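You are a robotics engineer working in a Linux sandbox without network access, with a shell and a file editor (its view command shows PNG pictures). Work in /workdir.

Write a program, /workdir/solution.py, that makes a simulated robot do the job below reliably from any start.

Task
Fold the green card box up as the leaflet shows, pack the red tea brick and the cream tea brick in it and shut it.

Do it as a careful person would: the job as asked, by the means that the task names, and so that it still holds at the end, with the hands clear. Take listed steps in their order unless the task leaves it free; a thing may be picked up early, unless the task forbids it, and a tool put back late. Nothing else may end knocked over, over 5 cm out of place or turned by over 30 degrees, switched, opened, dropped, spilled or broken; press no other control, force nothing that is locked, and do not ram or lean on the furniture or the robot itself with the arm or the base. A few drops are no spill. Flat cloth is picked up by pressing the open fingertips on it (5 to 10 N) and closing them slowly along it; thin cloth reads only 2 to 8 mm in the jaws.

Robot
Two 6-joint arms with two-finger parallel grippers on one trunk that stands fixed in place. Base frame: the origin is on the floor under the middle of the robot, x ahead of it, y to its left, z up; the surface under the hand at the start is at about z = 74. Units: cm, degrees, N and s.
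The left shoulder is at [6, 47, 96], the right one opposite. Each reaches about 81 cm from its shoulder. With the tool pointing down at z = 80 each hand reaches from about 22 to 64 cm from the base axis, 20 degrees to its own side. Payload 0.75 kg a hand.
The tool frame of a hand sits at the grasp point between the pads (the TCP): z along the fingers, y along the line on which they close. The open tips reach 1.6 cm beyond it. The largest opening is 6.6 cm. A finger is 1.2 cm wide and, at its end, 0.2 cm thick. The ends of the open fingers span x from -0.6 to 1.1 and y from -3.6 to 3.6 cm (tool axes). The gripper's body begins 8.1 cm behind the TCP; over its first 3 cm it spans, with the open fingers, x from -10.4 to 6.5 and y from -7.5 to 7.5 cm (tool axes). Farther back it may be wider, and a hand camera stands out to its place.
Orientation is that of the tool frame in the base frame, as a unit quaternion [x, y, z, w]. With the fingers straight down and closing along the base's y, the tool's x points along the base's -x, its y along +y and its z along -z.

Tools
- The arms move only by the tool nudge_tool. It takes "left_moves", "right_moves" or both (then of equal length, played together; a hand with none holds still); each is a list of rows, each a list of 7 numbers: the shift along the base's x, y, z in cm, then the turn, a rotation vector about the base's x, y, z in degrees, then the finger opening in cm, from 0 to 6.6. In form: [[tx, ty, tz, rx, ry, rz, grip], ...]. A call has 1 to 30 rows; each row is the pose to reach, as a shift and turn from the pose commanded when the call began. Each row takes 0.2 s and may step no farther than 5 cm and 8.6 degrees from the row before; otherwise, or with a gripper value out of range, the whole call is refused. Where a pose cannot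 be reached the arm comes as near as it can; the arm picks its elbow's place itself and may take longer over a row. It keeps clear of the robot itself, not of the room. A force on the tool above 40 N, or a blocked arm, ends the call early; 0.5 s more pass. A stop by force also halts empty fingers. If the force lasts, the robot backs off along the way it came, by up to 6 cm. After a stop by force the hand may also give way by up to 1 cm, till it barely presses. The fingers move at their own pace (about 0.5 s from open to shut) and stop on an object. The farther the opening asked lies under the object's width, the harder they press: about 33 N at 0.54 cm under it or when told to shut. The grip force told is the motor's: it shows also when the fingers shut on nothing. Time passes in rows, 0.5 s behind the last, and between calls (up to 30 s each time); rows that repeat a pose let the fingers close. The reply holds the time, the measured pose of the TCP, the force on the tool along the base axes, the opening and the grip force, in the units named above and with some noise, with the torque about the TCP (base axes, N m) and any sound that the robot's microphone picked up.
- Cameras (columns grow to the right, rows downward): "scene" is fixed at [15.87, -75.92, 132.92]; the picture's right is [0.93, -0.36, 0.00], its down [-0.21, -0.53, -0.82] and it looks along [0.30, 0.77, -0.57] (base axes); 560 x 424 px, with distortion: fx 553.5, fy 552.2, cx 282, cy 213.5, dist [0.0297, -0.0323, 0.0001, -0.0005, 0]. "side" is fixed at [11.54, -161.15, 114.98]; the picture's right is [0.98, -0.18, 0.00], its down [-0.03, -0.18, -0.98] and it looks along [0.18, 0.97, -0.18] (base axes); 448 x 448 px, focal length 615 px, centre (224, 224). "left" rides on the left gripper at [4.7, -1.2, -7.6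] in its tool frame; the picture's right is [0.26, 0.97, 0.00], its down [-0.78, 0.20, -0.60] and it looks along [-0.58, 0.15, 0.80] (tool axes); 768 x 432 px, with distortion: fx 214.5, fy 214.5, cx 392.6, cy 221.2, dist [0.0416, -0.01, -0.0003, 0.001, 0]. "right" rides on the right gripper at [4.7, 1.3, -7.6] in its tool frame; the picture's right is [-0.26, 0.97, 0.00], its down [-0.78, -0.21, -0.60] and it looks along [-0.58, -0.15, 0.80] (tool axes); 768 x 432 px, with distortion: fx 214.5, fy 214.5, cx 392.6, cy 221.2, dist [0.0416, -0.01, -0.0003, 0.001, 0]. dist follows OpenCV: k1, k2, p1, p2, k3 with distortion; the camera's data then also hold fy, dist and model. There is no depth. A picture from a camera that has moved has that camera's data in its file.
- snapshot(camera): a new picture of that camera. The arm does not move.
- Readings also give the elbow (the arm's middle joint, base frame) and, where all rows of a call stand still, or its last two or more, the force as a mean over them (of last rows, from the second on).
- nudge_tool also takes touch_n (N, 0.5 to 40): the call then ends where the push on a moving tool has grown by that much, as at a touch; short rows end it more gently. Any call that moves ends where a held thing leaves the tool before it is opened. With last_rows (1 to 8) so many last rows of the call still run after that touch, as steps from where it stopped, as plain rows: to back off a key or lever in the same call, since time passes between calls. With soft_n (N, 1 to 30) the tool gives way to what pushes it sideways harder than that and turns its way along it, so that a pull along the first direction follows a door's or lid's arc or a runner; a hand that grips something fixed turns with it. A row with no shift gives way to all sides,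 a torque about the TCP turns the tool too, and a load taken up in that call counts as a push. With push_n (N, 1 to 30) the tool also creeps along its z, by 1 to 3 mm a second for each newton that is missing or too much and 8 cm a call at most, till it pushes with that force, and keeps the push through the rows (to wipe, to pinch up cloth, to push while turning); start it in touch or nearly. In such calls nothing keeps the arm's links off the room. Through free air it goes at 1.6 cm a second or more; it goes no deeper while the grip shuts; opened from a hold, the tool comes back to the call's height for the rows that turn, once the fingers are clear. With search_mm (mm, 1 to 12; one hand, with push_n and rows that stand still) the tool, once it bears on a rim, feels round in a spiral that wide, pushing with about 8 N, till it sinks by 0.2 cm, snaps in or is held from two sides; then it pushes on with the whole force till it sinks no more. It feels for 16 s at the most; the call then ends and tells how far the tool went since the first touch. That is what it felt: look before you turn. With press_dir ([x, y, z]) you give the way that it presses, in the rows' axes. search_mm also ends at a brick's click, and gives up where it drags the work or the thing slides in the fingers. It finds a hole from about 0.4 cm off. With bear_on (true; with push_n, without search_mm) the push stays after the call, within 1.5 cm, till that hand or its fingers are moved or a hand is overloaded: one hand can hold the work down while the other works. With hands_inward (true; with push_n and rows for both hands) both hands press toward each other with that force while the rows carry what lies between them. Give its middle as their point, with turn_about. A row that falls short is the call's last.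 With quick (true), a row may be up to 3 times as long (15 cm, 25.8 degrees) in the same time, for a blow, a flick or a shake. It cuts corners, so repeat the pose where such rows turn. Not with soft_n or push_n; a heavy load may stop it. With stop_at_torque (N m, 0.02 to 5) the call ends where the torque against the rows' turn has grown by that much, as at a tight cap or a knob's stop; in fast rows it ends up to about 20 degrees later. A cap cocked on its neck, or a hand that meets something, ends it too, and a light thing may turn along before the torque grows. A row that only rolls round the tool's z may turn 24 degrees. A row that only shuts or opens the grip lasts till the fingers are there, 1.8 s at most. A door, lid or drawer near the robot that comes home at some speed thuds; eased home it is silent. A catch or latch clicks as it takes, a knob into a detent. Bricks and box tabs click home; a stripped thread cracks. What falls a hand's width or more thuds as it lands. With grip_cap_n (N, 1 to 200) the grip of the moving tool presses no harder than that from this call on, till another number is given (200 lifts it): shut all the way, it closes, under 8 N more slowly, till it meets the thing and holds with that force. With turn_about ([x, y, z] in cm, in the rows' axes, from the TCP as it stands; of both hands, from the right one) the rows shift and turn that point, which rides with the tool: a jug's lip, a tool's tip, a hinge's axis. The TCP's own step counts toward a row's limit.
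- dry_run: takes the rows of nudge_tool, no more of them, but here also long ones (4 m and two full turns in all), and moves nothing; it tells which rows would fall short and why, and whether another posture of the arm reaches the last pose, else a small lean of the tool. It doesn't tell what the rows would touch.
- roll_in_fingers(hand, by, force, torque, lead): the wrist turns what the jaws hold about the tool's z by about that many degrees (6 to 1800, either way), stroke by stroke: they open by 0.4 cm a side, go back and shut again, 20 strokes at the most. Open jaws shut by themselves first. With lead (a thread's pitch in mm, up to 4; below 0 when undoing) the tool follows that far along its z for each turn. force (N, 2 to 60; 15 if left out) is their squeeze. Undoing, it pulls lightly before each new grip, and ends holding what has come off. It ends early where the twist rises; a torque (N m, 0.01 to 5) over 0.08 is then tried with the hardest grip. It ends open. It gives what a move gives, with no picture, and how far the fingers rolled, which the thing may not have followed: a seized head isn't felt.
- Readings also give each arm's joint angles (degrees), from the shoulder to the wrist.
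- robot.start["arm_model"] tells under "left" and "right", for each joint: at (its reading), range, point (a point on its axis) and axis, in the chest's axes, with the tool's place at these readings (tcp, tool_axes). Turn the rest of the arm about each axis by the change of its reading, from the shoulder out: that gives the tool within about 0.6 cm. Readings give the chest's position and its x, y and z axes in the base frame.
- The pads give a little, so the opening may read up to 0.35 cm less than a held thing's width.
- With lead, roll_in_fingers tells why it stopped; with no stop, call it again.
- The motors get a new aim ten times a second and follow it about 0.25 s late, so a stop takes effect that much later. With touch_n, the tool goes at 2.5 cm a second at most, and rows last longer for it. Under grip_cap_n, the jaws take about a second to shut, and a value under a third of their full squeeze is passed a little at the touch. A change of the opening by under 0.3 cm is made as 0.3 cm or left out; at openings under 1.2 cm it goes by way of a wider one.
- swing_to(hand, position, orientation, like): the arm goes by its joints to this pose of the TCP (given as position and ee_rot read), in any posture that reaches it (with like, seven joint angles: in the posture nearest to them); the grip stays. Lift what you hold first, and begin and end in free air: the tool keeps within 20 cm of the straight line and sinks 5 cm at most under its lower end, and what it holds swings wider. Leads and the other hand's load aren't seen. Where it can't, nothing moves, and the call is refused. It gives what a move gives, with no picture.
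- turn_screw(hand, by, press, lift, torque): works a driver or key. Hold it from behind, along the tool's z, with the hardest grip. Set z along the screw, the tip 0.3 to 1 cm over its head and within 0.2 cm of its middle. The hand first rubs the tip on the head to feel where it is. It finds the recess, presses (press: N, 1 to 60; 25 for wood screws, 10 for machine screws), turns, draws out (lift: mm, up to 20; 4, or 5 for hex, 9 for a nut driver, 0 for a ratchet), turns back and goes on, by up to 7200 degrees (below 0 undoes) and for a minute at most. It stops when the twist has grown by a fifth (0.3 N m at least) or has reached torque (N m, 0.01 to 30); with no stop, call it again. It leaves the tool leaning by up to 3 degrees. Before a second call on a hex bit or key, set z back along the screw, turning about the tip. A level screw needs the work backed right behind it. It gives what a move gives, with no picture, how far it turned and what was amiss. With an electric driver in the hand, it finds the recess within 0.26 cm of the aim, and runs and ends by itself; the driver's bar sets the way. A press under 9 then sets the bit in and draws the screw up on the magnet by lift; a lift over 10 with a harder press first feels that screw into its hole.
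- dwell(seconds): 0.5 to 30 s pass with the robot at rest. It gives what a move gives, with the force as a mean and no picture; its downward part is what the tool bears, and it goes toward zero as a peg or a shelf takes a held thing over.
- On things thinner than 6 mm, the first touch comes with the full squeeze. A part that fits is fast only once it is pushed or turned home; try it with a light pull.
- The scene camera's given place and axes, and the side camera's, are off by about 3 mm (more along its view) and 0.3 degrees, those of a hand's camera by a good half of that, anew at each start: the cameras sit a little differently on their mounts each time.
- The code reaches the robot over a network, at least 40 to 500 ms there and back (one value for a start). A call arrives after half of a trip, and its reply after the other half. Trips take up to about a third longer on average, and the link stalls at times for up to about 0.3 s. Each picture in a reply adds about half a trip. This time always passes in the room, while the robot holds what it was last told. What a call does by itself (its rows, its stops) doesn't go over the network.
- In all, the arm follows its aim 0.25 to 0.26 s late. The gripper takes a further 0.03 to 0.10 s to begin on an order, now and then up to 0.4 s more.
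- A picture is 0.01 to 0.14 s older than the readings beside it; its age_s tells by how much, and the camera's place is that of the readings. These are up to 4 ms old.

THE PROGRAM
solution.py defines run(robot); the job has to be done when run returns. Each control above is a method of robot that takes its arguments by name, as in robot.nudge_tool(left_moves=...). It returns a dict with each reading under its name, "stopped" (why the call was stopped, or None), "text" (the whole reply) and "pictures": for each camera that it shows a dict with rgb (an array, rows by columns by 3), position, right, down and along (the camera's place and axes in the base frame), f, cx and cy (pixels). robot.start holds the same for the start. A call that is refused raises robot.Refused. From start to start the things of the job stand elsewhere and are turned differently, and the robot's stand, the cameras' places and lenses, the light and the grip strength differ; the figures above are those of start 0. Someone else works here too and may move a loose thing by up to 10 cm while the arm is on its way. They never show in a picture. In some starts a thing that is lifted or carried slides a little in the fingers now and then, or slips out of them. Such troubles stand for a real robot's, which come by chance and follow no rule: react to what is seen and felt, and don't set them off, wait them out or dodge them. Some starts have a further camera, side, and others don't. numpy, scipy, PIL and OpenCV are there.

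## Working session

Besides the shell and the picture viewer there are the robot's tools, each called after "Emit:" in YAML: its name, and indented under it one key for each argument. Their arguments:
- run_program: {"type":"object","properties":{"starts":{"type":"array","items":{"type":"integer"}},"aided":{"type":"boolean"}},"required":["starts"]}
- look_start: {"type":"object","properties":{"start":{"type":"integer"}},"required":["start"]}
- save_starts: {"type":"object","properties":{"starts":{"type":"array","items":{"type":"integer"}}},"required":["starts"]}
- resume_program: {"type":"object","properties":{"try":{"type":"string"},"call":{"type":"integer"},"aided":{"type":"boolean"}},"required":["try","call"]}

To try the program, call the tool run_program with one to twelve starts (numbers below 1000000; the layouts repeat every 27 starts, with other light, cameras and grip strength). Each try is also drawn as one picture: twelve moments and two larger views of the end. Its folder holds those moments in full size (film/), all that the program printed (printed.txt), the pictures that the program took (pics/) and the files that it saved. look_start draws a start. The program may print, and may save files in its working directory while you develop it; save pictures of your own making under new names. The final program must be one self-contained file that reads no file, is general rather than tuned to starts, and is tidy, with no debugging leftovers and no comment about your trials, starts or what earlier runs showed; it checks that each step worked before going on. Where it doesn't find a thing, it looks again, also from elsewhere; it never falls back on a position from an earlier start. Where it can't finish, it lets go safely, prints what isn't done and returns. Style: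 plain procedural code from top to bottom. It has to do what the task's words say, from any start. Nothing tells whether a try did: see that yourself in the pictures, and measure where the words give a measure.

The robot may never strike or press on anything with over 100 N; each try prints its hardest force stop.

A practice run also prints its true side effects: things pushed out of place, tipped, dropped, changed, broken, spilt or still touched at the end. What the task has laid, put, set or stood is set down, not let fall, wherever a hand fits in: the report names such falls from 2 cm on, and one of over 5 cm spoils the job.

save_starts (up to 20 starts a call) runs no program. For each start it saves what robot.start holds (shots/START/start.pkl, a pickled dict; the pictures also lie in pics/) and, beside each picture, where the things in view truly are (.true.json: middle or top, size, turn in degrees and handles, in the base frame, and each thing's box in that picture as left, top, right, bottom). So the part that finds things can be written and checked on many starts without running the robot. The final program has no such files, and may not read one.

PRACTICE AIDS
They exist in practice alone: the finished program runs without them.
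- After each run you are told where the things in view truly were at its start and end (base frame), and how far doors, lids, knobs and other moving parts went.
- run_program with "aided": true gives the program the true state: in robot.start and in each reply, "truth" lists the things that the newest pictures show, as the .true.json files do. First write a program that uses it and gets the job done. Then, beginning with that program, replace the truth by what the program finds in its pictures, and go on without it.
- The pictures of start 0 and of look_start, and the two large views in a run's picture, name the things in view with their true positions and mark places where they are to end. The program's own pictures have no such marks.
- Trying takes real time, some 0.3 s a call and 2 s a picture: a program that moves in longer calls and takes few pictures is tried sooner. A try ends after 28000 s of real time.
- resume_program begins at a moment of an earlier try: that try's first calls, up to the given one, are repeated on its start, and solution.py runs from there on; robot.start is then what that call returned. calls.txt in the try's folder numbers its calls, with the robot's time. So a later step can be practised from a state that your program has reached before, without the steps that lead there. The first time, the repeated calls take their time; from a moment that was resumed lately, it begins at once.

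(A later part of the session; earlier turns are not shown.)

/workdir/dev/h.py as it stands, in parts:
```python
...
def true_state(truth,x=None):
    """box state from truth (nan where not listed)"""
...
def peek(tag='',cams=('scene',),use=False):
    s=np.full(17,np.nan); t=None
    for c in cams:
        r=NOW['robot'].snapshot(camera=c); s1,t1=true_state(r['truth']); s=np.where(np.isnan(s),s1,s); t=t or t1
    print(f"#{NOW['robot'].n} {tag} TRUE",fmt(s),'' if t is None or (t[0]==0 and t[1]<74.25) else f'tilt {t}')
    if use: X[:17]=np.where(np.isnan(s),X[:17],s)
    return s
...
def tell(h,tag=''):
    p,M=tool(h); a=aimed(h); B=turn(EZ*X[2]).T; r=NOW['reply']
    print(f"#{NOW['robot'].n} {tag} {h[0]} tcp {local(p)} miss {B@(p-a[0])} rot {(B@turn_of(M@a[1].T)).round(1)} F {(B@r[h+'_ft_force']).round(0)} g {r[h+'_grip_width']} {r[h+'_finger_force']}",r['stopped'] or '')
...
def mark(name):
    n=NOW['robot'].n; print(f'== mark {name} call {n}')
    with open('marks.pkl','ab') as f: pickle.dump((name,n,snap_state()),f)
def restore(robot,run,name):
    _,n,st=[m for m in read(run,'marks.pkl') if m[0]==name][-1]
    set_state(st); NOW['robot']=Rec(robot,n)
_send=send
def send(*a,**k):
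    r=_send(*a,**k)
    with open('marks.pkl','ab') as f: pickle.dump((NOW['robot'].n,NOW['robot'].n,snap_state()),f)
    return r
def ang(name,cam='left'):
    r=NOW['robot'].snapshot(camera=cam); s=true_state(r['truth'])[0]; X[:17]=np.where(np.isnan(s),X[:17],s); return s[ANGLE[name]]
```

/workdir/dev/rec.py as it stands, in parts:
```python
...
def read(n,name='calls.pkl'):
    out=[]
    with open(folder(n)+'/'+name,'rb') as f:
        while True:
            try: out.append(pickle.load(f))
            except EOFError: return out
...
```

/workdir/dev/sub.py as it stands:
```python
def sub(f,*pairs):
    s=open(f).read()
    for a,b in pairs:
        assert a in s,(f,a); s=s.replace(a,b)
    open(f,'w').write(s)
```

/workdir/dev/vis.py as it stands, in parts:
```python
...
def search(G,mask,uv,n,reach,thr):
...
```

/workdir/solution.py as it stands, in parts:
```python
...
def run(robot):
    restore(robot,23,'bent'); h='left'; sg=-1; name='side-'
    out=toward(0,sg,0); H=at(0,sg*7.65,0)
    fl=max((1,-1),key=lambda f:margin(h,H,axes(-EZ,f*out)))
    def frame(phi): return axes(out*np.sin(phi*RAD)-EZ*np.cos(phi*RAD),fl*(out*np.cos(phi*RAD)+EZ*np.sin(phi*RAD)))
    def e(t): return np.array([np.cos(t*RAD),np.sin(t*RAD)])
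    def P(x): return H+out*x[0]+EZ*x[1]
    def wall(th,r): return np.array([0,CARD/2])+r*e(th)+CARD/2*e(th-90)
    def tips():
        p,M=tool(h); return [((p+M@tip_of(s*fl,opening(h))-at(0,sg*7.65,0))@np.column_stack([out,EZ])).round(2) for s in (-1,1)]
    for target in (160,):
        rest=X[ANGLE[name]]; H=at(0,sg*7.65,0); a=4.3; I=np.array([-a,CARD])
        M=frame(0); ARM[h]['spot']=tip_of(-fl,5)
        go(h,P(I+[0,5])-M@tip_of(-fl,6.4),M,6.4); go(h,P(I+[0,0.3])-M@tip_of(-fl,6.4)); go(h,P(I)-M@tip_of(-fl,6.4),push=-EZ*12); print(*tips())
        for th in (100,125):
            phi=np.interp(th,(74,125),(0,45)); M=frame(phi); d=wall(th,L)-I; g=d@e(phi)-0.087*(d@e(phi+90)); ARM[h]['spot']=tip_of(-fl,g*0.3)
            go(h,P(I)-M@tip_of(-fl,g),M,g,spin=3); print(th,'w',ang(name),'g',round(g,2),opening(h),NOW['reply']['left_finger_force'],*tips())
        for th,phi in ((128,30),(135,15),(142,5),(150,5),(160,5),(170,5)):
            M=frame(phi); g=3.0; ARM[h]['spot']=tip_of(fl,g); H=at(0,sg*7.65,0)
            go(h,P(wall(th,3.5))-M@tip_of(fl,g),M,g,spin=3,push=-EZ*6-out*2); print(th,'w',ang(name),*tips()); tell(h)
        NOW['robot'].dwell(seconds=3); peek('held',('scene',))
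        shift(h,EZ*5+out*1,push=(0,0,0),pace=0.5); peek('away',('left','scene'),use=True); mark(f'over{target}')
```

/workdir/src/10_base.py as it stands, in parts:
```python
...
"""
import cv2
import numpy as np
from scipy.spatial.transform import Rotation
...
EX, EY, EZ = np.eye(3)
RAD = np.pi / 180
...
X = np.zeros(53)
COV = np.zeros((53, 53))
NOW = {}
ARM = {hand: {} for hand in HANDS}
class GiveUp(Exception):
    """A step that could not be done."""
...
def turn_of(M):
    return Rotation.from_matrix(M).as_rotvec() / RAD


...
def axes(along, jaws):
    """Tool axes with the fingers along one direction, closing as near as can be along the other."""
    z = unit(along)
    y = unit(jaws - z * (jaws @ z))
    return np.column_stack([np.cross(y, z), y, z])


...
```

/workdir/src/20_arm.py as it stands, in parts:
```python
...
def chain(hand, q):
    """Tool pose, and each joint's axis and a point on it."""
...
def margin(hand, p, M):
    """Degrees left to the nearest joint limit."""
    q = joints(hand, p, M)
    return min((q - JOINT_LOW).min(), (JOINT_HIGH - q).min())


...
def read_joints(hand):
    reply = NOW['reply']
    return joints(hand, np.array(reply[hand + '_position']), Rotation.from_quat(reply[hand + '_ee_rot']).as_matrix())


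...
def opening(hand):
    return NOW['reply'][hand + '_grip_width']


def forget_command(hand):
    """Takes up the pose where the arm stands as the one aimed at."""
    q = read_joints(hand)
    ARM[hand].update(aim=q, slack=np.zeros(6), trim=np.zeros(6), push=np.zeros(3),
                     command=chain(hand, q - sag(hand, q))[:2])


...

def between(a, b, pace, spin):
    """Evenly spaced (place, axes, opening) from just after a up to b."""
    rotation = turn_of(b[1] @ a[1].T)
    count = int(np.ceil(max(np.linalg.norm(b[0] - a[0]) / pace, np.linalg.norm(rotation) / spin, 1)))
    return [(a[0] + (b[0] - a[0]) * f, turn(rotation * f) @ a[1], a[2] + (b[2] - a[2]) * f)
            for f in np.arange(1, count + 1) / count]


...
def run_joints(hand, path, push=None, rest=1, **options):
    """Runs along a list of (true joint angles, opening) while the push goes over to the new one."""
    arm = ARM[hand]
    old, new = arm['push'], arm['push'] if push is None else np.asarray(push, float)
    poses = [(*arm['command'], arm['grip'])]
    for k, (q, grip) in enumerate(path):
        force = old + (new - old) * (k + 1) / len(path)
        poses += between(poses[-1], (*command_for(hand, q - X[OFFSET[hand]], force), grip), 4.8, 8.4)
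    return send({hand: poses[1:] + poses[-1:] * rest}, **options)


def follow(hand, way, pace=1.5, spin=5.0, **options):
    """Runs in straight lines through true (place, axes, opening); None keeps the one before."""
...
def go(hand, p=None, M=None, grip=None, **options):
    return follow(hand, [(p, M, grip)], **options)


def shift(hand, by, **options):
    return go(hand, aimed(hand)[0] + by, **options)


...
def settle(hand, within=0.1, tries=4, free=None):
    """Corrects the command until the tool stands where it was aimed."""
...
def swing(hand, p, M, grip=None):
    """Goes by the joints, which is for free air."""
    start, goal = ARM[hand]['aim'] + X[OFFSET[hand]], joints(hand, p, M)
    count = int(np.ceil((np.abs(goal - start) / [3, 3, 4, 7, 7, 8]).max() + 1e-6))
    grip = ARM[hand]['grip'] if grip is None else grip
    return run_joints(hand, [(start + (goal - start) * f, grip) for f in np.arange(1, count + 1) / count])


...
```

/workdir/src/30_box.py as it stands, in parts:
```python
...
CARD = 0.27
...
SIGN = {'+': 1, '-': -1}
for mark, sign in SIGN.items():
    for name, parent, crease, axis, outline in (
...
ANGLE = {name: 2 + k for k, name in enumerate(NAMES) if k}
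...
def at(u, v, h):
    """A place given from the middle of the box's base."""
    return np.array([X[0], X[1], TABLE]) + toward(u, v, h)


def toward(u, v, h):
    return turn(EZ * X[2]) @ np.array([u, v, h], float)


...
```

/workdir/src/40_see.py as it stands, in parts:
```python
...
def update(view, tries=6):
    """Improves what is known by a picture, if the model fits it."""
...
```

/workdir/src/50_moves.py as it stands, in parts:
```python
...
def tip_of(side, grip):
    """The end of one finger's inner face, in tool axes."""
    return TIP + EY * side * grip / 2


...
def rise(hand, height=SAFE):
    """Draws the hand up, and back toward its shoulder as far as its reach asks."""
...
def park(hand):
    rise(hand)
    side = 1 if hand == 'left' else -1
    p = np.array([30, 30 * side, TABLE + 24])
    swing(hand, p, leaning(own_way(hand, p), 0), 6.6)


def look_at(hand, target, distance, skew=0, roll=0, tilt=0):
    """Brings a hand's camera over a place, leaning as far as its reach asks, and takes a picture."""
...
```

```bash
cd /workdir && python - <<'E'
s=open('solution.py').read()
a=s.index("        for th,phi in ((128,30)"); b=s.index("        NOW['robot'].dwell")
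s=s[:a]+"""        for th in (133,140,147,154,162):
            d=wall(th,3.4)-I; phi=np.arctan2(d[1],d[0])/RAD; g=np.linalg.norm(d); M=frame(phi); ARM[h]['spot']=tip_of(-fl,0)
            go(h,P(I+[0,0.15])-M@tip_of(-fl,g),M,g,spin=3,push=-EZ*16); print(th,'w',ang(name),'g',round(g,2),opening(h),NOW['reply']['left_finger_force'],*tips()); tell(h)
"""+s[b:]
s=s.replace("shift(h,EZ*5+out*1,push=(0,0,0),pace=0.5);","M=frame(30); go(h,P(I)-M@tip_of(-fl,5),M,5,push=-EZ*10); M=frame(0); go(h,P(I)-M@tip_of(-fl,6),M,6); shift(h,EZ*5,push=(0,0,0));")
open('solution.py','w').write(s)
E
```

```text
(no output)
```

Emit:
resume_program:
  try: "runs/023_start20"
  call: 92
  aided: true

```text
start 20: the program ran to its end; ended at 241 s after 24 calls; force stops 0; side effects: none; picture: runs/026_start20/film.png
truly, at the start (base frame, cm): green card box middle [40.9, 8.6, 74.1], turned 14.0 degrees; tea brick middle [40.4, -22.4, 74.8], turned -54.0 degrees; green card box inside top [40.9, 8.8, 74.3], turned 14.0 degrees; tea brick middle [54.5, -25.3, 74.8], turned -113.0 degrees; green card box inner wall middle [44.2, -4.7, 74.1], turned to 0.0 degrees (shut 90.0, open 0.0); green card box left side middle [31.5, 6.4, 74.1], turned to 0.0 degrees (shut 90.0, open 0.0); green card box left front ear middle [33.7, -2.5, 74.1], turned to -0.0 degrees (shut 90.0, open 0.0); green card box wall top middle [43.6, -2.4, 74.1], turned to -0.0 degrees (shut 90.0, open 0.0); green card box left back ear middle [29.4, 15.0, 74.1], turned to 0.0 degrees (shut 90.0, open 0.0); green card box front wall middle [43.1, -0.1, 74.1], turned to -0.0 degrees (shut 90.0, open 0.0); green card box back wall middle [38.8, 17.4, 74.1], turned to -0.0 degrees (shut 90.0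, open 0.0); green card box left lid wing middle [28.3, 23.8, 74.1], turned to 0.0 degrees (shut 90.0, open 0.0); green card box right front ear middle [52.5, 2.1, 74.1], turned to -0.0 degrees (shut 90.0, open 0.0); green card box lid middle [36.8, 25.6, 74.1], turned to 0.0 degrees (shut 90.0, open 0.0); green card box right side middle [50.4, 10.9, 74.1], turned to 0.0 degrees (shut 90.0, open 0.0); green card box right back ear middle [48.3, 19.6, 74.1], turned to 0.0 degrees (shut 90.0, open 0.0)
truly, at the end (base frame, cm): green card box middle [41.8, 7.9, 74.2], turned 14.0 degrees; tea brick middle [40.4, -22.4, 74.8], turned -54.0 degrees; green card box inside top [41.7, 8.1, 74.3], turned 14.0 degrees; tea brick middle [54.5, -25.3, 74.8], turned -113.0 degrees; green card box left side middle [34.1, 6.0, 76.2], turned to 82.6 degrees (shut 90.0, open 0.0); green card box left back ear middle [31.9, 14.6, 76.2], turned to -1.5 degrees (shut 90.0, open 0.0); green card box left front ear middle [36.3, -2.9, 76.2], turned to -1.2 degrees (shut 90.0, open 0.0); green card box back wall middle [39.6, 16.6, 74.2], turned to -0.0 degrees (shut 90.0, open 0.0); green card box front wall middle [44.0, -0.8, 74.2], turned to 0.1 degrees (shut 90.0, open 0.0); green card box wall top middle [44.5, -3.1, 74.2], turned to -0.0 degrees (shut 90.0, open 0.0); green card box inner wall middle [45.1, -5.4, 74.2], turned to -0.0 degrees (shut 90.0, open 0.0); green card box right side middle [51.2, 10.3, 74.2], turned to 0.2 degrees (shut 90.0, open 0.0); green card box left lid wing middle [29.0, 22.9, 74.2], turned to 0.5 degrees (shut 90.0, open 0.0); green card box lid middle [37.5, 24.8, 74.1], turned to -0.0 degrees (shut 90.0, open 0.0); green card box right back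 ear middle [49.0, 18.9, 74.2], turned to 0.5 degrees (shut 90.0, open 0.0); green card box right front ear middle [53.4, 1.4, 74.2], turned to 0.5 degrees (shut 90.0, open 0.0)
truly, parts that move: green card box inner wall turns from 90 (shut) to 0 (open) degrees: 0 at the start, 0 to 0 on the way, -0 at the end; green card box left side turns from 90 (shut) to 0 (open) degrees: 0 at the start, 0 to 141.6 on the way, 82.6 at the end; green card box left front ear turns from 90 (shut) to 0 (open) degrees: -0 at the start, -13.6 to -0 on the way, -1.2 at the end; green card box wall top turns from 90 (shut) to 0 (open) degrees: -0 at the start, -0 to -0 on the way, -0 at the end; green card box left back ear turns from 90 (shut) to 0 (open) degrees: 0 at the start, -14 to 0 on the way, -1.5 at the end; green card box front wall turns from 90 (shut) to 0 (open) degrees: -0 at the start, -0 to 0.5 on the way, 0.1 at the end; green card box back wall turns from 90 (shut) to 0 (open) degrees: -0 at the start, -0.2 to 0.2 on the way, -0 at the end; green card box left lid wing turns from 90 (shut) to 0 (open) degrees: 0 at the start, 0 to 0.5 on the way, 0.5 at the end
[-4.13  0.21] [2.27 0.15]
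100 w 96.8 g 4.78 4.72 0.0 [-4.04  0.3 ] [0.34 2.06]
125 w 123.4 g 3.72 3.59 0.1 [-3.94  0.45] [-1.35  2.93]
133 w 127.0 g 3.21 3.12 0.1 [-3.58  0.44] [-1.43  2.7 ]
#101  l tcp [ 0.03 -3.89  2.77] miss [0. 0. 0.] rot [0. 0. 0.] F [-8. -8. 12.] g 3.12 0.1 
140 w 130.2 g 2.8 2.85 0.0 [-3.55  0.43] [-1.58  2.49]
#103  l tcp [ 0.02 -3.83  2.66] miss [0. 0. 0.] rot [0. 0. 0.] F [ 4.  2. 13.] g 2.85 0.0 
147 w 133.6 g 2.38 2.42 0.0 [-3.44  0.45] [-1.77  2.2 ]
#105  l tcp [ 0.01 -3.79  2.53] miss [0. 0. 0.] rot [0. 0. 0.] F [-0. -4. 14.] g 2.42 0.0 
154 w 140.1 g 1.97 2.03 2.5 [-3.29  0.52] [-1.89  1.99]
#107  l tcp [-0.   -3.8   2.45] miss [0. 0. 0.] rot [0. 0. 0.] F [ 1. -3. 11.] g 2.03 2.5 
162 w 141.2 g 1.52 1.6 2.3 [-2.98  0.72] [-1.89  1.89]
#109  l tcp [-0.02 -3.95  2.5 ] miss [0. 0. 0.] rot [0. 0. 0.] F [2. 2. 4.] g 1.6 2.3 stopped in row 2 (left hand): the held thing left the tool; the commanded pose is now the measured one
#111 held TRUE (41.14,7.92,-76.1) s-=139 fe-=-8 be-=-8 
#116 away TRUE (41.78,7.90,-75.7) s-=83 be-=-2 
== mark over160 call 116
```

```bash
cd /workdir
cat runs/010_start22/solution.py | tail -40; tail -25 runs/010_start22/printed.txt | cut -c1-200
```

```text
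import sys; sys.path.insert(0,'/workdir/dev')
from lib import *; from rec import Rec
def run(robot):
    robot=Rec(robot,(8,19))
    b=Bot(robot)
    def st(tag=''):
        b.snap('right',tag); print('   ',tag,'tip',np.round(B.T@(b.pos('right')+T-W(0,0,0)),1),'F',np.round(B.T@b.F('right'),1),' '.join(x for x in angles(b.truth).split() if x[:2] in ('fw','wt','iw')))
    c,a=boxpose(robot.start['truth']); print(c,a)
    B=rot([0,0,1],a); W=lambda u,v,z: np.array([c[0],c[1],TABLE])+B@[u,v,z]
    M=lean(-45,25,0)
    tip=lambda M,g=0,s=0: M@[0.45,s*g/2,1.4]
    b.go('left',W(-3,0,5)-tip(M),M,0.0,hold=2)
    b.go('left',W(-3,0,-1.2)-tip(M),hold=2,speed=1)
    M=lean(a+180,58,90)
    s=-np.sign(M[2,1]); T=tip(M,6.6,s)
    b.go('right',W(19,0,12)-T,M,6.6,hold=2)
    b.go('right',W(18.5,0,3)-T,M,6.6,hold=2)
    b.go('right',W(18.5,0,-0.4)-T,hold=2)
    b.go('right',W(14,0,-0.4)-T,hold=2,speed=0.5); st()
    for u,z in ((13,-0.4),(13,0),(13,0.4),(13,0.8),(13,1.2),(13,2)):
        b.go('right',W(u,0,z)-T,hold=2,speed=0.5)
        st()
    Q=dict(hold=2,say=False)
    for u,z in ((12.5,3),(11.5,4),(10,5),(9,5.3)):
        b.go('right',W(u,0,z)-T,speed=0.5,**Q)
        st()
    b.go('right',W(19,0,5)-T,speed=0.7,**Q); st('released')
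    b.go('right',W(18,0,-0.2)-T,speed=1,**Q)
    b.go('right',W(12,0,-0.2)-T,speed=1,**Q); st()
    for u,z in ((10,3),(8,3),(7,3),(6,3),(5,3),(4,3)):
        b.go('right',W(u,0,z)-T,speed=0.5,**Q); st()
        b.go('right',W(u+6,0,z-1)-T,speed=1,**Q); st('released')
    robot.dwell(seconds=20); b.n+=1; st('20 s')
     tip [16.1  0.9  0.6] F [ 8.6  5.5 -3.4] fw=2 iw=2 wt=2
     tip [15.9  1.   1.7] F [ 8.7  4.7 -1.5] fw=5 iw=7 wt=8
     tip [15.3  1.1  2.9] F [9.4 1.5 0.5] fw=7 iw=14 wt=15
     tip [ 9.9 -0.6  4.3] F [ 0.5 -3.1 -0.3] fw=-0 iw=-1 wt=24
     tip [ 9.4 -0.6  4.3] F [-0.5 -2.9 -0.1] fw=-0 iw=-1 wt=24
    released tip [18.9 -0.3  4. ] F [-0.2  2.8 -2.9] fw=-0 iw=-1 wt=24
     tip [12.4 -0.4 -0.2] F [ 0.9 -5.2  3.1] fw=1 iw=-0 wt=24
     tip [11.5 -0.5  0.6] F [ 4.2  0.  -6.6] fw=14 iw=-0 wt=24
    released tip [15.9 -0.2  1. ] F [-0.3  5.  -2.3] fw=1 iw=1 wt=24
     tip [11.7  0.8  1.6] F [11.5 -5.4  1.3] fw=20 iw=2 wt=30
    released tip [14.  -0.4  1.1] F [-0.9  5.1 -2.8] fw=7 iw=2 wt=25
     tip [11.2  1.3  2. ] F [13.  -5.1  2.2] fw=25 iw=2 wt=31
    released tip [12.8 -0.3  1.4] F [-1.   3.3 -1.3] fw=10 iw=2 wt=25
     tip [10.8  1.5  2.1] F [14.3 -5.4  3.8] fw=28 iw=2 wt=32
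    released tip [12.  -0.3  1.4] F [ 0.4  3.6 -1.7] fw=15 iw=2 wt=26
     tip [9.9 2.1 2.9] F [14.8 -7.   7.6] fw=38 iw=2 wt=33
    released tip [11.1 -0.1  1.7] F [-0.6  3.4 -0.4] fw=21 iw=2 wt=26
     tip [8.9 2.4 3.3] F [15.9 -8.2 10. ] fw=46 iw=2 wt=35
    released tip [10.7  0.1  1.6] F [0.3 4.8 0.3] fw=21 iw=2 wt=26
    20 s tip [10.7  0.1  1.6] F [0.3 4.8 0.3] fw=20 iw=2 wt=26
```

```bash
cd /workdir && python - <<'E'
import sys; sys.path.insert(0,'/workdir/dev')
from sub import sub
s=open('src/20_arm.py').read()
a=s.index('def send('); b=s.index('def between(')
s=s[:a]+'''def send(hand, poses, carrying=False, **options):
    """Plays a list of (place, axes, opening). False if a force ended it, or the loss of what is carried."""
    arm = ARM[hand]
    while poses:
        p0, M0 = arm['command']
        rows = [[float(value) for value in (*(p - p0), *turn_of(M @ M0.T), np.clip(grip, 0, 6.6))]
                for p, M, grip in poses[:30]]
        reply = NOW['reply'] = NOW['robot'].nudge_tool(**{hand + '_moves': rows}, **options)
        p, M, arm['grip'] = poses[len(rows) - 1]
        arm['command'] = p, M
        lost = re.search(r'row (\\d+).*left the tool', reply['stopped'] or '')
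        if lost and not carrying:
            arm['command'] = chain(hand, read_joints(hand))[:2]
            poses = poses[min(int(lost[1]), len(poses) - 1):]
            poses = between((*arm['command'], poses[0][2]), poses[0], 4.8, 8.4) + poses[1:]
        elif reply['stopped']:
            forget_command(hand)
            return False
        else:
            poses = poses[30:]
    return True


'''+s[b:]
s=s.replace("return send({hand: poses[1:] + poses[-1:] * rest}, **options)","return send(hand, poses[1:] + poses[-1:] * rest, **options)")
open('src/20_arm.py','w').write(s)
sub('src/10_base.py',('import cv2\n','import re\n\nimport cv2\n'))
E
cat > src/60_fold.py <<'E'
# ---------------------------------------------------------------- folding panels that lie on the table

# panel: the middle of its crease, the way out to its edge, its width
STRIPS = {'flap': ((-23.8, 0), (-1, 0), 3.2)}
for mark_, sign in SIGN.items():
    STRIPS['side' + mark_] = ((0, sign * 7.65), (0, sign), 4.15)
    STRIPS['wing' + mark_] = ((-18.4, sign * 7.2), (0, sign), 3.35)


def ray(angle):
    return np.array([np.cos(angle * RAD), np.sin(angle * RAD)])


def straddle(name, flip, inside, lean, grip, lift=0.0):
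    """Tool pose with one fingertip on the card inside a crease and the other, leaning up from it, outside."""
    (u, v), out, _ = STRIPS[name]
    out = toward(*out, 0)
    M = axes(out * np.sin(lean * RAD) - EZ * np.cos(lean * RAD), flip * (out * np.cos(lean * RAD) + EZ * np.sin(lean * RAD)))
    return at(u, v, CARD + lift + 0.2 * max(np.sin(lean * RAD), 0)) - out * inside - M @ tip_of(-flip, grip), M, grip


def span(name, inside, lean, angle):
    """The opening at which the outer finger holds the panel at an angle."""
    to_crease = np.array([inside, -CARD / 2 - 0.2 * max(np.sin(lean * RAD), 0)])
    if angle > lean + 85:
        return (CARD / 2 + to_crease @ ray(angle - 90)) / (ray(lean) @ ray(angle - 90))
    edge = to_crease + STRIPS[name][2] * ray(angle) + CARD / 2 * ray(angle - 90)
    return edge @ ray(lean) - 0.087 * edge @ ray(lean + 90)


def best_flip(hand, poses_for):
    """Of the two ways round that the jaws can be, the one that keeps farthest from the joints' limits."""
    return max((1, -1), key=lambda flip: min(margin(hand, p, M) for p, M, *_ in poses_for(flip)))


def stroke(hand, name, flip, goal, dip):
    """One stroke: the inner fingertip holds the card down while the outer one takes the panel's edge up."""
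    width, rest = STRIPS[name][2], X[ANGLE[name]]
    if rest < 55:
        inside = 0.3 * width if rest < 5 else min(0.55 * width, 5.9 - width * np.cos(rest * RAD))
        low = -np.arcsin((CARD + dip if rest < 5 else 0.1) / (inside + width)) / RAD
        leans = np.linspace(low, low + 23 if rest < 5 else 46, 12)
        sine = np.sin((rest - low) * RAD) + inside / width * (np.sin(leans * RAD) - np.sin(low * RAD))
        angles = np.minimum(leans + np.arcsin(np.minimum(sine, 0.95)) / RAD, goal)
        squeeze, cap = 0.6, 12
    else:
        inside = min(width + 0.2, 6.0 - width * np.cos(rest * RAD))
        angles = np.linspace(rest, goal, 18)
        tips = [0.8 * width * ray(angle) + [inside, 0] for angle in angles]
        leans = np.minimum([np.arctan2(y, x) / RAD for x, y in tips], (angles - rest) * 45 / max(125 - rest, 20))
        leans, squeeze, cap = np.minimum(leans, 48), 0.0, 20
    spans = [span(name, inside, lean, angle) for lean, angle in zip(leans, angles)]
    wide = min(spans[0] + (0.4 if rest < 5 else 0.7), 6.6)
    ARM[hand]['spot'] = tip_of(-flip, 0 if rest < 5 else wide)
    go(hand, *straddle(name, flip, inside, leans[0], wide, width * np.sin(rest * RAD) + 0.8), pace=2.0)
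    go(hand, *straddle(name, flip, inside, leans[0], wide, 0.4))
    settle(hand, 0.1 if rest < 5 else 0.2)
    go(hand, *straddle(name, flip, inside, leans[0], wide, dip if rest < 5 else 0), push=-EZ * (6 if rest < 5 else 12))
    ARM[hand]['spot'] = tip_of(-flip, spans[0] * 0.6)
    p, M, _ = straddle(name, flip, inside, leans[0], spans[0], dip if rest < 5 else 0)
    go(hand, p, M, spans[0] - squeeze, push=-EZ * 14, grip_cap_n=cap, rest=3)
    caught = opening(hand)
    way = [straddle(name, flip, inside, lean, grip) for lean, grip in zip(leans[1:], spans[1:])]
    follow(hand, [(p, M, grip - squeeze) for p, M, grip in way], rest=10 if rest >= 55 else 4)
    note(hand, f'stroke {name} rest {rest:.0f} a {inside:.1f} span {spans[0]:.2f}->{spans[-1]:.2f} got {caught}->{opening(hand)} want {angles[-1]:.0f}', name)
    ARM[hand]['spot'] = tip_of(-flip, 4)
    follow(hand, [straddle(name, flip, inside, leans[-1], grip) for grip in np.linspace(spans[-1], 6.6, 5)[1:]],
           push=-EZ * 7, grip_cap_n=200, rest=0)
    follow(hand, [straddle(name, flip, inside, leans[-1], 6.6, 0.5)], push=(0, 0, 0), rest=0)
    follow(hand, [straddle(name, flip, inside, leans[-1], 6.6, 5.5), straddle(name, flip, 3.0, 0, 6.6, 6)], pace=2.0, spin=7)


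def fold_strip(hand, name, goal, enough):
    """Bends a panel up to an angle, so that it springs back to no less than enough."""
    flip = best_flip(hand, lambda flip: [straddle(name, flip, 2, lean, 6) for lean in (0, 25, 48)])
    swing(hand, *straddle(name, flip, 3.0, 0, 6.6, 6))
    for attempt in range(10):
        look(hand)
        if X[ANGLE[name]] >= enough:
            return
        stroke(hand, name, flip, goal, (0.08, 0.14, 0.04)[attempt % 3])
    raise GiveUp(f'the {name} is not folded')
E
cat >> dev/h.py <<'E'
def look(hand):
    peek('look',(hand,),use=True)
def note(hand,text,name=None):
    if name:
        r=NOW['robot'].snapshot(camera=hand); text+=f" is {true_state(r['truth'])[0][ANGLE[name]]:.0f}"
    print(f"#{NOW['robot'].n}",text)
def calibrate():
    s=true_state(NOW['robot'].start['truth'])[0]
    X[:17]=np.nan_to_num(s); COV[:17,:17]=np.diag(np.r_[.03,.03,.1,[.05]*14]**2)
    for h,o in (('right','left'),('left','right')):
        park(o)
        for u,d,skew,roll,tilt in ((0,20,0,0,0),(4,19,-25,80,20),(-4,19,25,-80,20)):
            update(look_at(h,at(u,0,0),d,skew,roll,tilt))
E
sed -i 's/mark_/tag/g; ' src/60_fold.py; sed -i 's/for mark, sign/for tag, sign/; s/+ mark\b/+ tag/g' src/30_box.py; grep -n "mark" src/*.py
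cat > solution.py <<'E'
import sys; sys.path.insert(0,'/workdir/dev')
from h import *
def run(robot):
    restore(robot,19,'cal'); h='left'
    for name,goal,enough in (('side-',150,79),('side+',150,79),('wing-',155,82),('wing+',155,82),('flap',170,95)):
        try: fold_strip(h,name,goal,enough)
        except GiveUp as e: print(e)
        mark(name); rise(h)
E
```

```text
(no output)
```

Emit:
resume_program:
  try: "runs/019_start20"
  call: 17
  aided: true

```text
start 20: the program ran to its end; ended at 1058 s after 697 calls; force stops 0; side effects: none; picture: runs/027_start20/film.png
truly, at the start (base frame, cm): green card box middle [40.9, 8.6, 74.1], turned 14.0 degrees; tea brick middle [40.4, -22.4, 74.8], turned -54.0 degrees; green card box inside top [40.9, 8.8, 74.3], turned 14.0 degrees; tea brick middle [54.5, -25.3, 74.8], turned -113.0 degrees; green card box inner wall middle [44.2, -4.7, 74.1], turned to 0.0 degrees (shut 90.0, open 0.0); green card box left side middle [31.5, 6.4, 74.1], turned to 0.0 degrees (shut 90.0, open 0.0); green card box left front ear middle [33.7, -2.5, 74.1], turned to -0.0 degrees (shut 90.0, open 0.0); green card box wall top middle [43.6, -2.4, 74.1], turned to -0.0 degrees (shut 90.0, open 0.0); green card box left back ear middle [29.4, 15.0, 74.1], turned to 0.0 degrees (shut 90.0, open 0.0); green card box front wall middle [43.1, -0.1, 74.1], turned to -0.0 degrees (shut 90.0, open 0.0); green card box back wall middle [38.8, 17.4, 74.1], turned to -0.0 degrees (shut 90.0, open 0.0); green card box left lid wing middle [28.3, 23.8, 74.1], turned to 0.0 degrees (shut 90.0, open 0.0); green card box right front ear middle [52.5, 2.1, 74.1], turned to -0.0 degrees (shut 90.0, open 0.0);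 green card box lid middle [36.8, 25.6, 74.1], turned to 0.0 degrees (shut 90.0, open 0.0); green card box right side middle [50.4, 10.9, 74.1], turned to 0.0 degrees (shut 90.0, open 0.0); green card box right back ear middle [48.3, 19.6, 74.1], turned to 0.0 degrees (shut 90.0, open 0.0)
truly, at the end (base frame, cm): green card box middle [43.2, 7.7, 74.2], turned 29.0 degrees; tea brick middle [40.4, -22.4, 74.8], turned -54.0 degrees; green card box inside top [43.2, 7.8, 74.3], turned 29.0 degrees; tea brick middle [54.5, -25.3, 74.8], turned -113.0 degrees; green card box lid flap middle [31.1, 30.0, 74.2], turned to 0.0 degrees (shut 90.0, open 0.0); green card box lid middle [34.9, 23.0, 74.2], turned to 0.0 degrees (shut 90.0, open 0.0); green card box left lid wing middle [27.1, 19.0, 74.2], turned to 0.0 degrees (shut 90.0, open 0.0); green card box right lid wing middle [42.4, 27.4, 74.2], turned to -0.0 degrees (shut 90.0, open 0.0); green card box back wall middle [38.9, 15.6, 74.2], turned to -0.0 degrees (shut 90.0, open 0.0); green card box left back ear middle [30.7, 11.0, 75.2], turned to 0.1 degrees (shut 90.0, open 0.0); green card box right back ear middle [47.5, 20.2, 74.2], turned to 0.1 degrees (shut 90.0, open 0.0); green card box left side middle [35.0, 3.2, 75.2], turned to 31.6 degrees (shut 90.0, open 0.0); green card box right side middle [51.8, 12.3, 74.2], turned to 0.0 degrees (shut 90.0, open 0.0); green card box left front ear middle [39.4, -4.8, 75.2], turned to 0.0 degrees (shut 90.0, open 0.0); green card box front wall middle [47.5, -0.2, 74.2], turned to 0.1 degrees (shut 90.0, open 0.0); green card box right front ear middle [56.1, 4.3, 74.2], turned to 0.1 degrees (shut 90.0, open 0.0)
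truly, parts that move: green card box inner wall turns from 90 (shut) to 0 (open) degrees: 0 at the start, 0 to 0 on the way, -0 at the end; green card box left side turns from 90 (shut) to 0 (open) degrees: 0 at the start, 0 to 31.8 on the way, 31.6 at the end; green card box left front ear turns from 90 (shut) to 0 (open) degrees: -0 at the start, -0 to -0 on the way, 0 at the end; green card box wall top turns from 90 (shut) to 0 (open) degrees: -0 at the start, -0 to -0 on the way, -0 at the end; green card box left back ear turns from 90 (shut) to 0 (open) degrees: 0 at the start, 0 to 0.1 on the way, 0.1 at the end; green card box front wall turns from 90 (shut) to 0 (open) degrees: -0 at the start, -0 to 0.1 on the way, 0.1 at the end; green card box back wall turns from 90 (shut) to 0 (open) degrees: -0 at the start, -0.1 to -0 on the way, -0 at the end; green card box left lid wing turns from 90 (shut) to 0 (open) degrees: 0 at the start, 0 to 0 on the way, 0 at the end
4.36->4.20 got 3.74->3.74 want 30 is 0
the wing- is not folded
== mark wing- call 429
#432 look TRUE (45.60,7.80,-75.7) s-=32 
#442 stroke wing+ rest 0 a 1.0 span 4.36->4.20 got 3.74->3.74 want 30 is 0
#446 look TRUE (45.08,7.80,-73.2) s-=32 
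#456 stroke wing+ rest 0 a 1.0 span 4.35->4.19 got 3.9->3.59 want 30 is -0
#460 look TRUE (44.76,7.86,-71.6) s-=32 
#470 stroke wing+ rest 0 a 1.0 span 4.36->4.20 got 3.78->3.78 want 30 is -0
#474 look TRUE (44.58,7.84,-70.4) s-=32 
#484 stroke wing+ rest -0 a 1.0 span 4.36->4.20 got 3.78->3.78 want 30 is -0
#488 look TRUE (44.38,7.84,-68.9) s-=32 
#498 stroke wing+ rest -0 a 1.0 span 4.35->4.19 got 3.74->3.74 want 30 is -0
#502 look TRUE (44.10,7.86,-67.6) s-=32 
#512 stroke wing+ rest -0 a 1.0 span 4.36->4.20 got 3.71->3.71 want 30 is -0
#516 look TRUE (43.86,7.70,-65.8) s-=32 
#526 stroke wing+ rest -0 a 1.0 span 4.36->4.20 got 3.9->3.59 want 30 is -0
#530 look TRUE (43.70,7.76,-64.9) s-=32 
#540 stroke wing+ rest -0 a 1.0 span 4.35->4.19 got 3.9->3.59 want 30 is -0
#544 look TRUE (43.56,7.72,-63.9) s-=32 
#554 stroke wing+ rest -0 a 1.0 span 4.36->4.20 got 3.74->3.74 want 30 is -0
#558 look TRUE (43.40,7.74,-62.5) s-=32 
#568 stroke wing+ rest -0 a 1.0 span 4.36->4.20 got 3.9->3.59 want 30 is -0
the wing+ is not folded
== mark wing+ call 571
#574 look TRUE (43.22,7.70,-61.4) s-=32 
#584 stroke flap rest 0 a 1.0 span 4.16->4.01 got 3.63->3.31 want 30 is 0
#588 look TRUE (43.22,7.70,-61.4) s-=32 
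#598 stroke flap rest 0 a 1.0 span 4.15->4.00 got 3.71->3.39 want 30 is 0
#602 look TRUE (43.22,7.70,-61.4) s-=32 
#612 stroke flap rest 0 a 1.0 span 4.17->4.01 got 3.59->3.59 want 30 is 0
#616 look TRUE (43.22,7.70,-61.4) s-=32 
#626 stroke flap rest 0 a 1.0 span 4.16->4.01 got 3.55->3.55 want 30 is 0
#630 look TRUE (43.22,7.70,-61.4) s-=32 
#640 stroke flap rest 0 a 1.0 span 4.15->4.00 got 3.43->3.43 want 30 is 0
#644 look TRUE (43.22,7.70,-61.4) s-=32 
#654 stroke flap rest 0 a 1.0 span 4.17->4.01 got 3.74->3.43 want 30 is 0
#658 look TRUE (43.22,7.70,-61.4) s-=32 
#668 stroke flap rest 0 a 1.0 span 4.16->4.01 got 3.71->3.39 want 30 is 0
#672 look TRUE (43.22,7.70,-61.4) s-=32 
#682 stroke flap rest 0 a 1.0 span 4.15->4.00 got 3.67->3.39 want 30 is 0
#686 look TRUE (43.22,7.70,-61.4) s-=32 
#696 stroke flap rest 0 a 1.0 span 4.17->4.01 got 3.71->3.43 want 30 is 0
#700 look TRUE (43.22,7.70,-61.4) s-=32 
#710 stroke flap rest 0 a 1.0 span 4.16->4.01 got 3.59->3.31 want 30 is 0
the flap is not folded
== mark flap call 713
```

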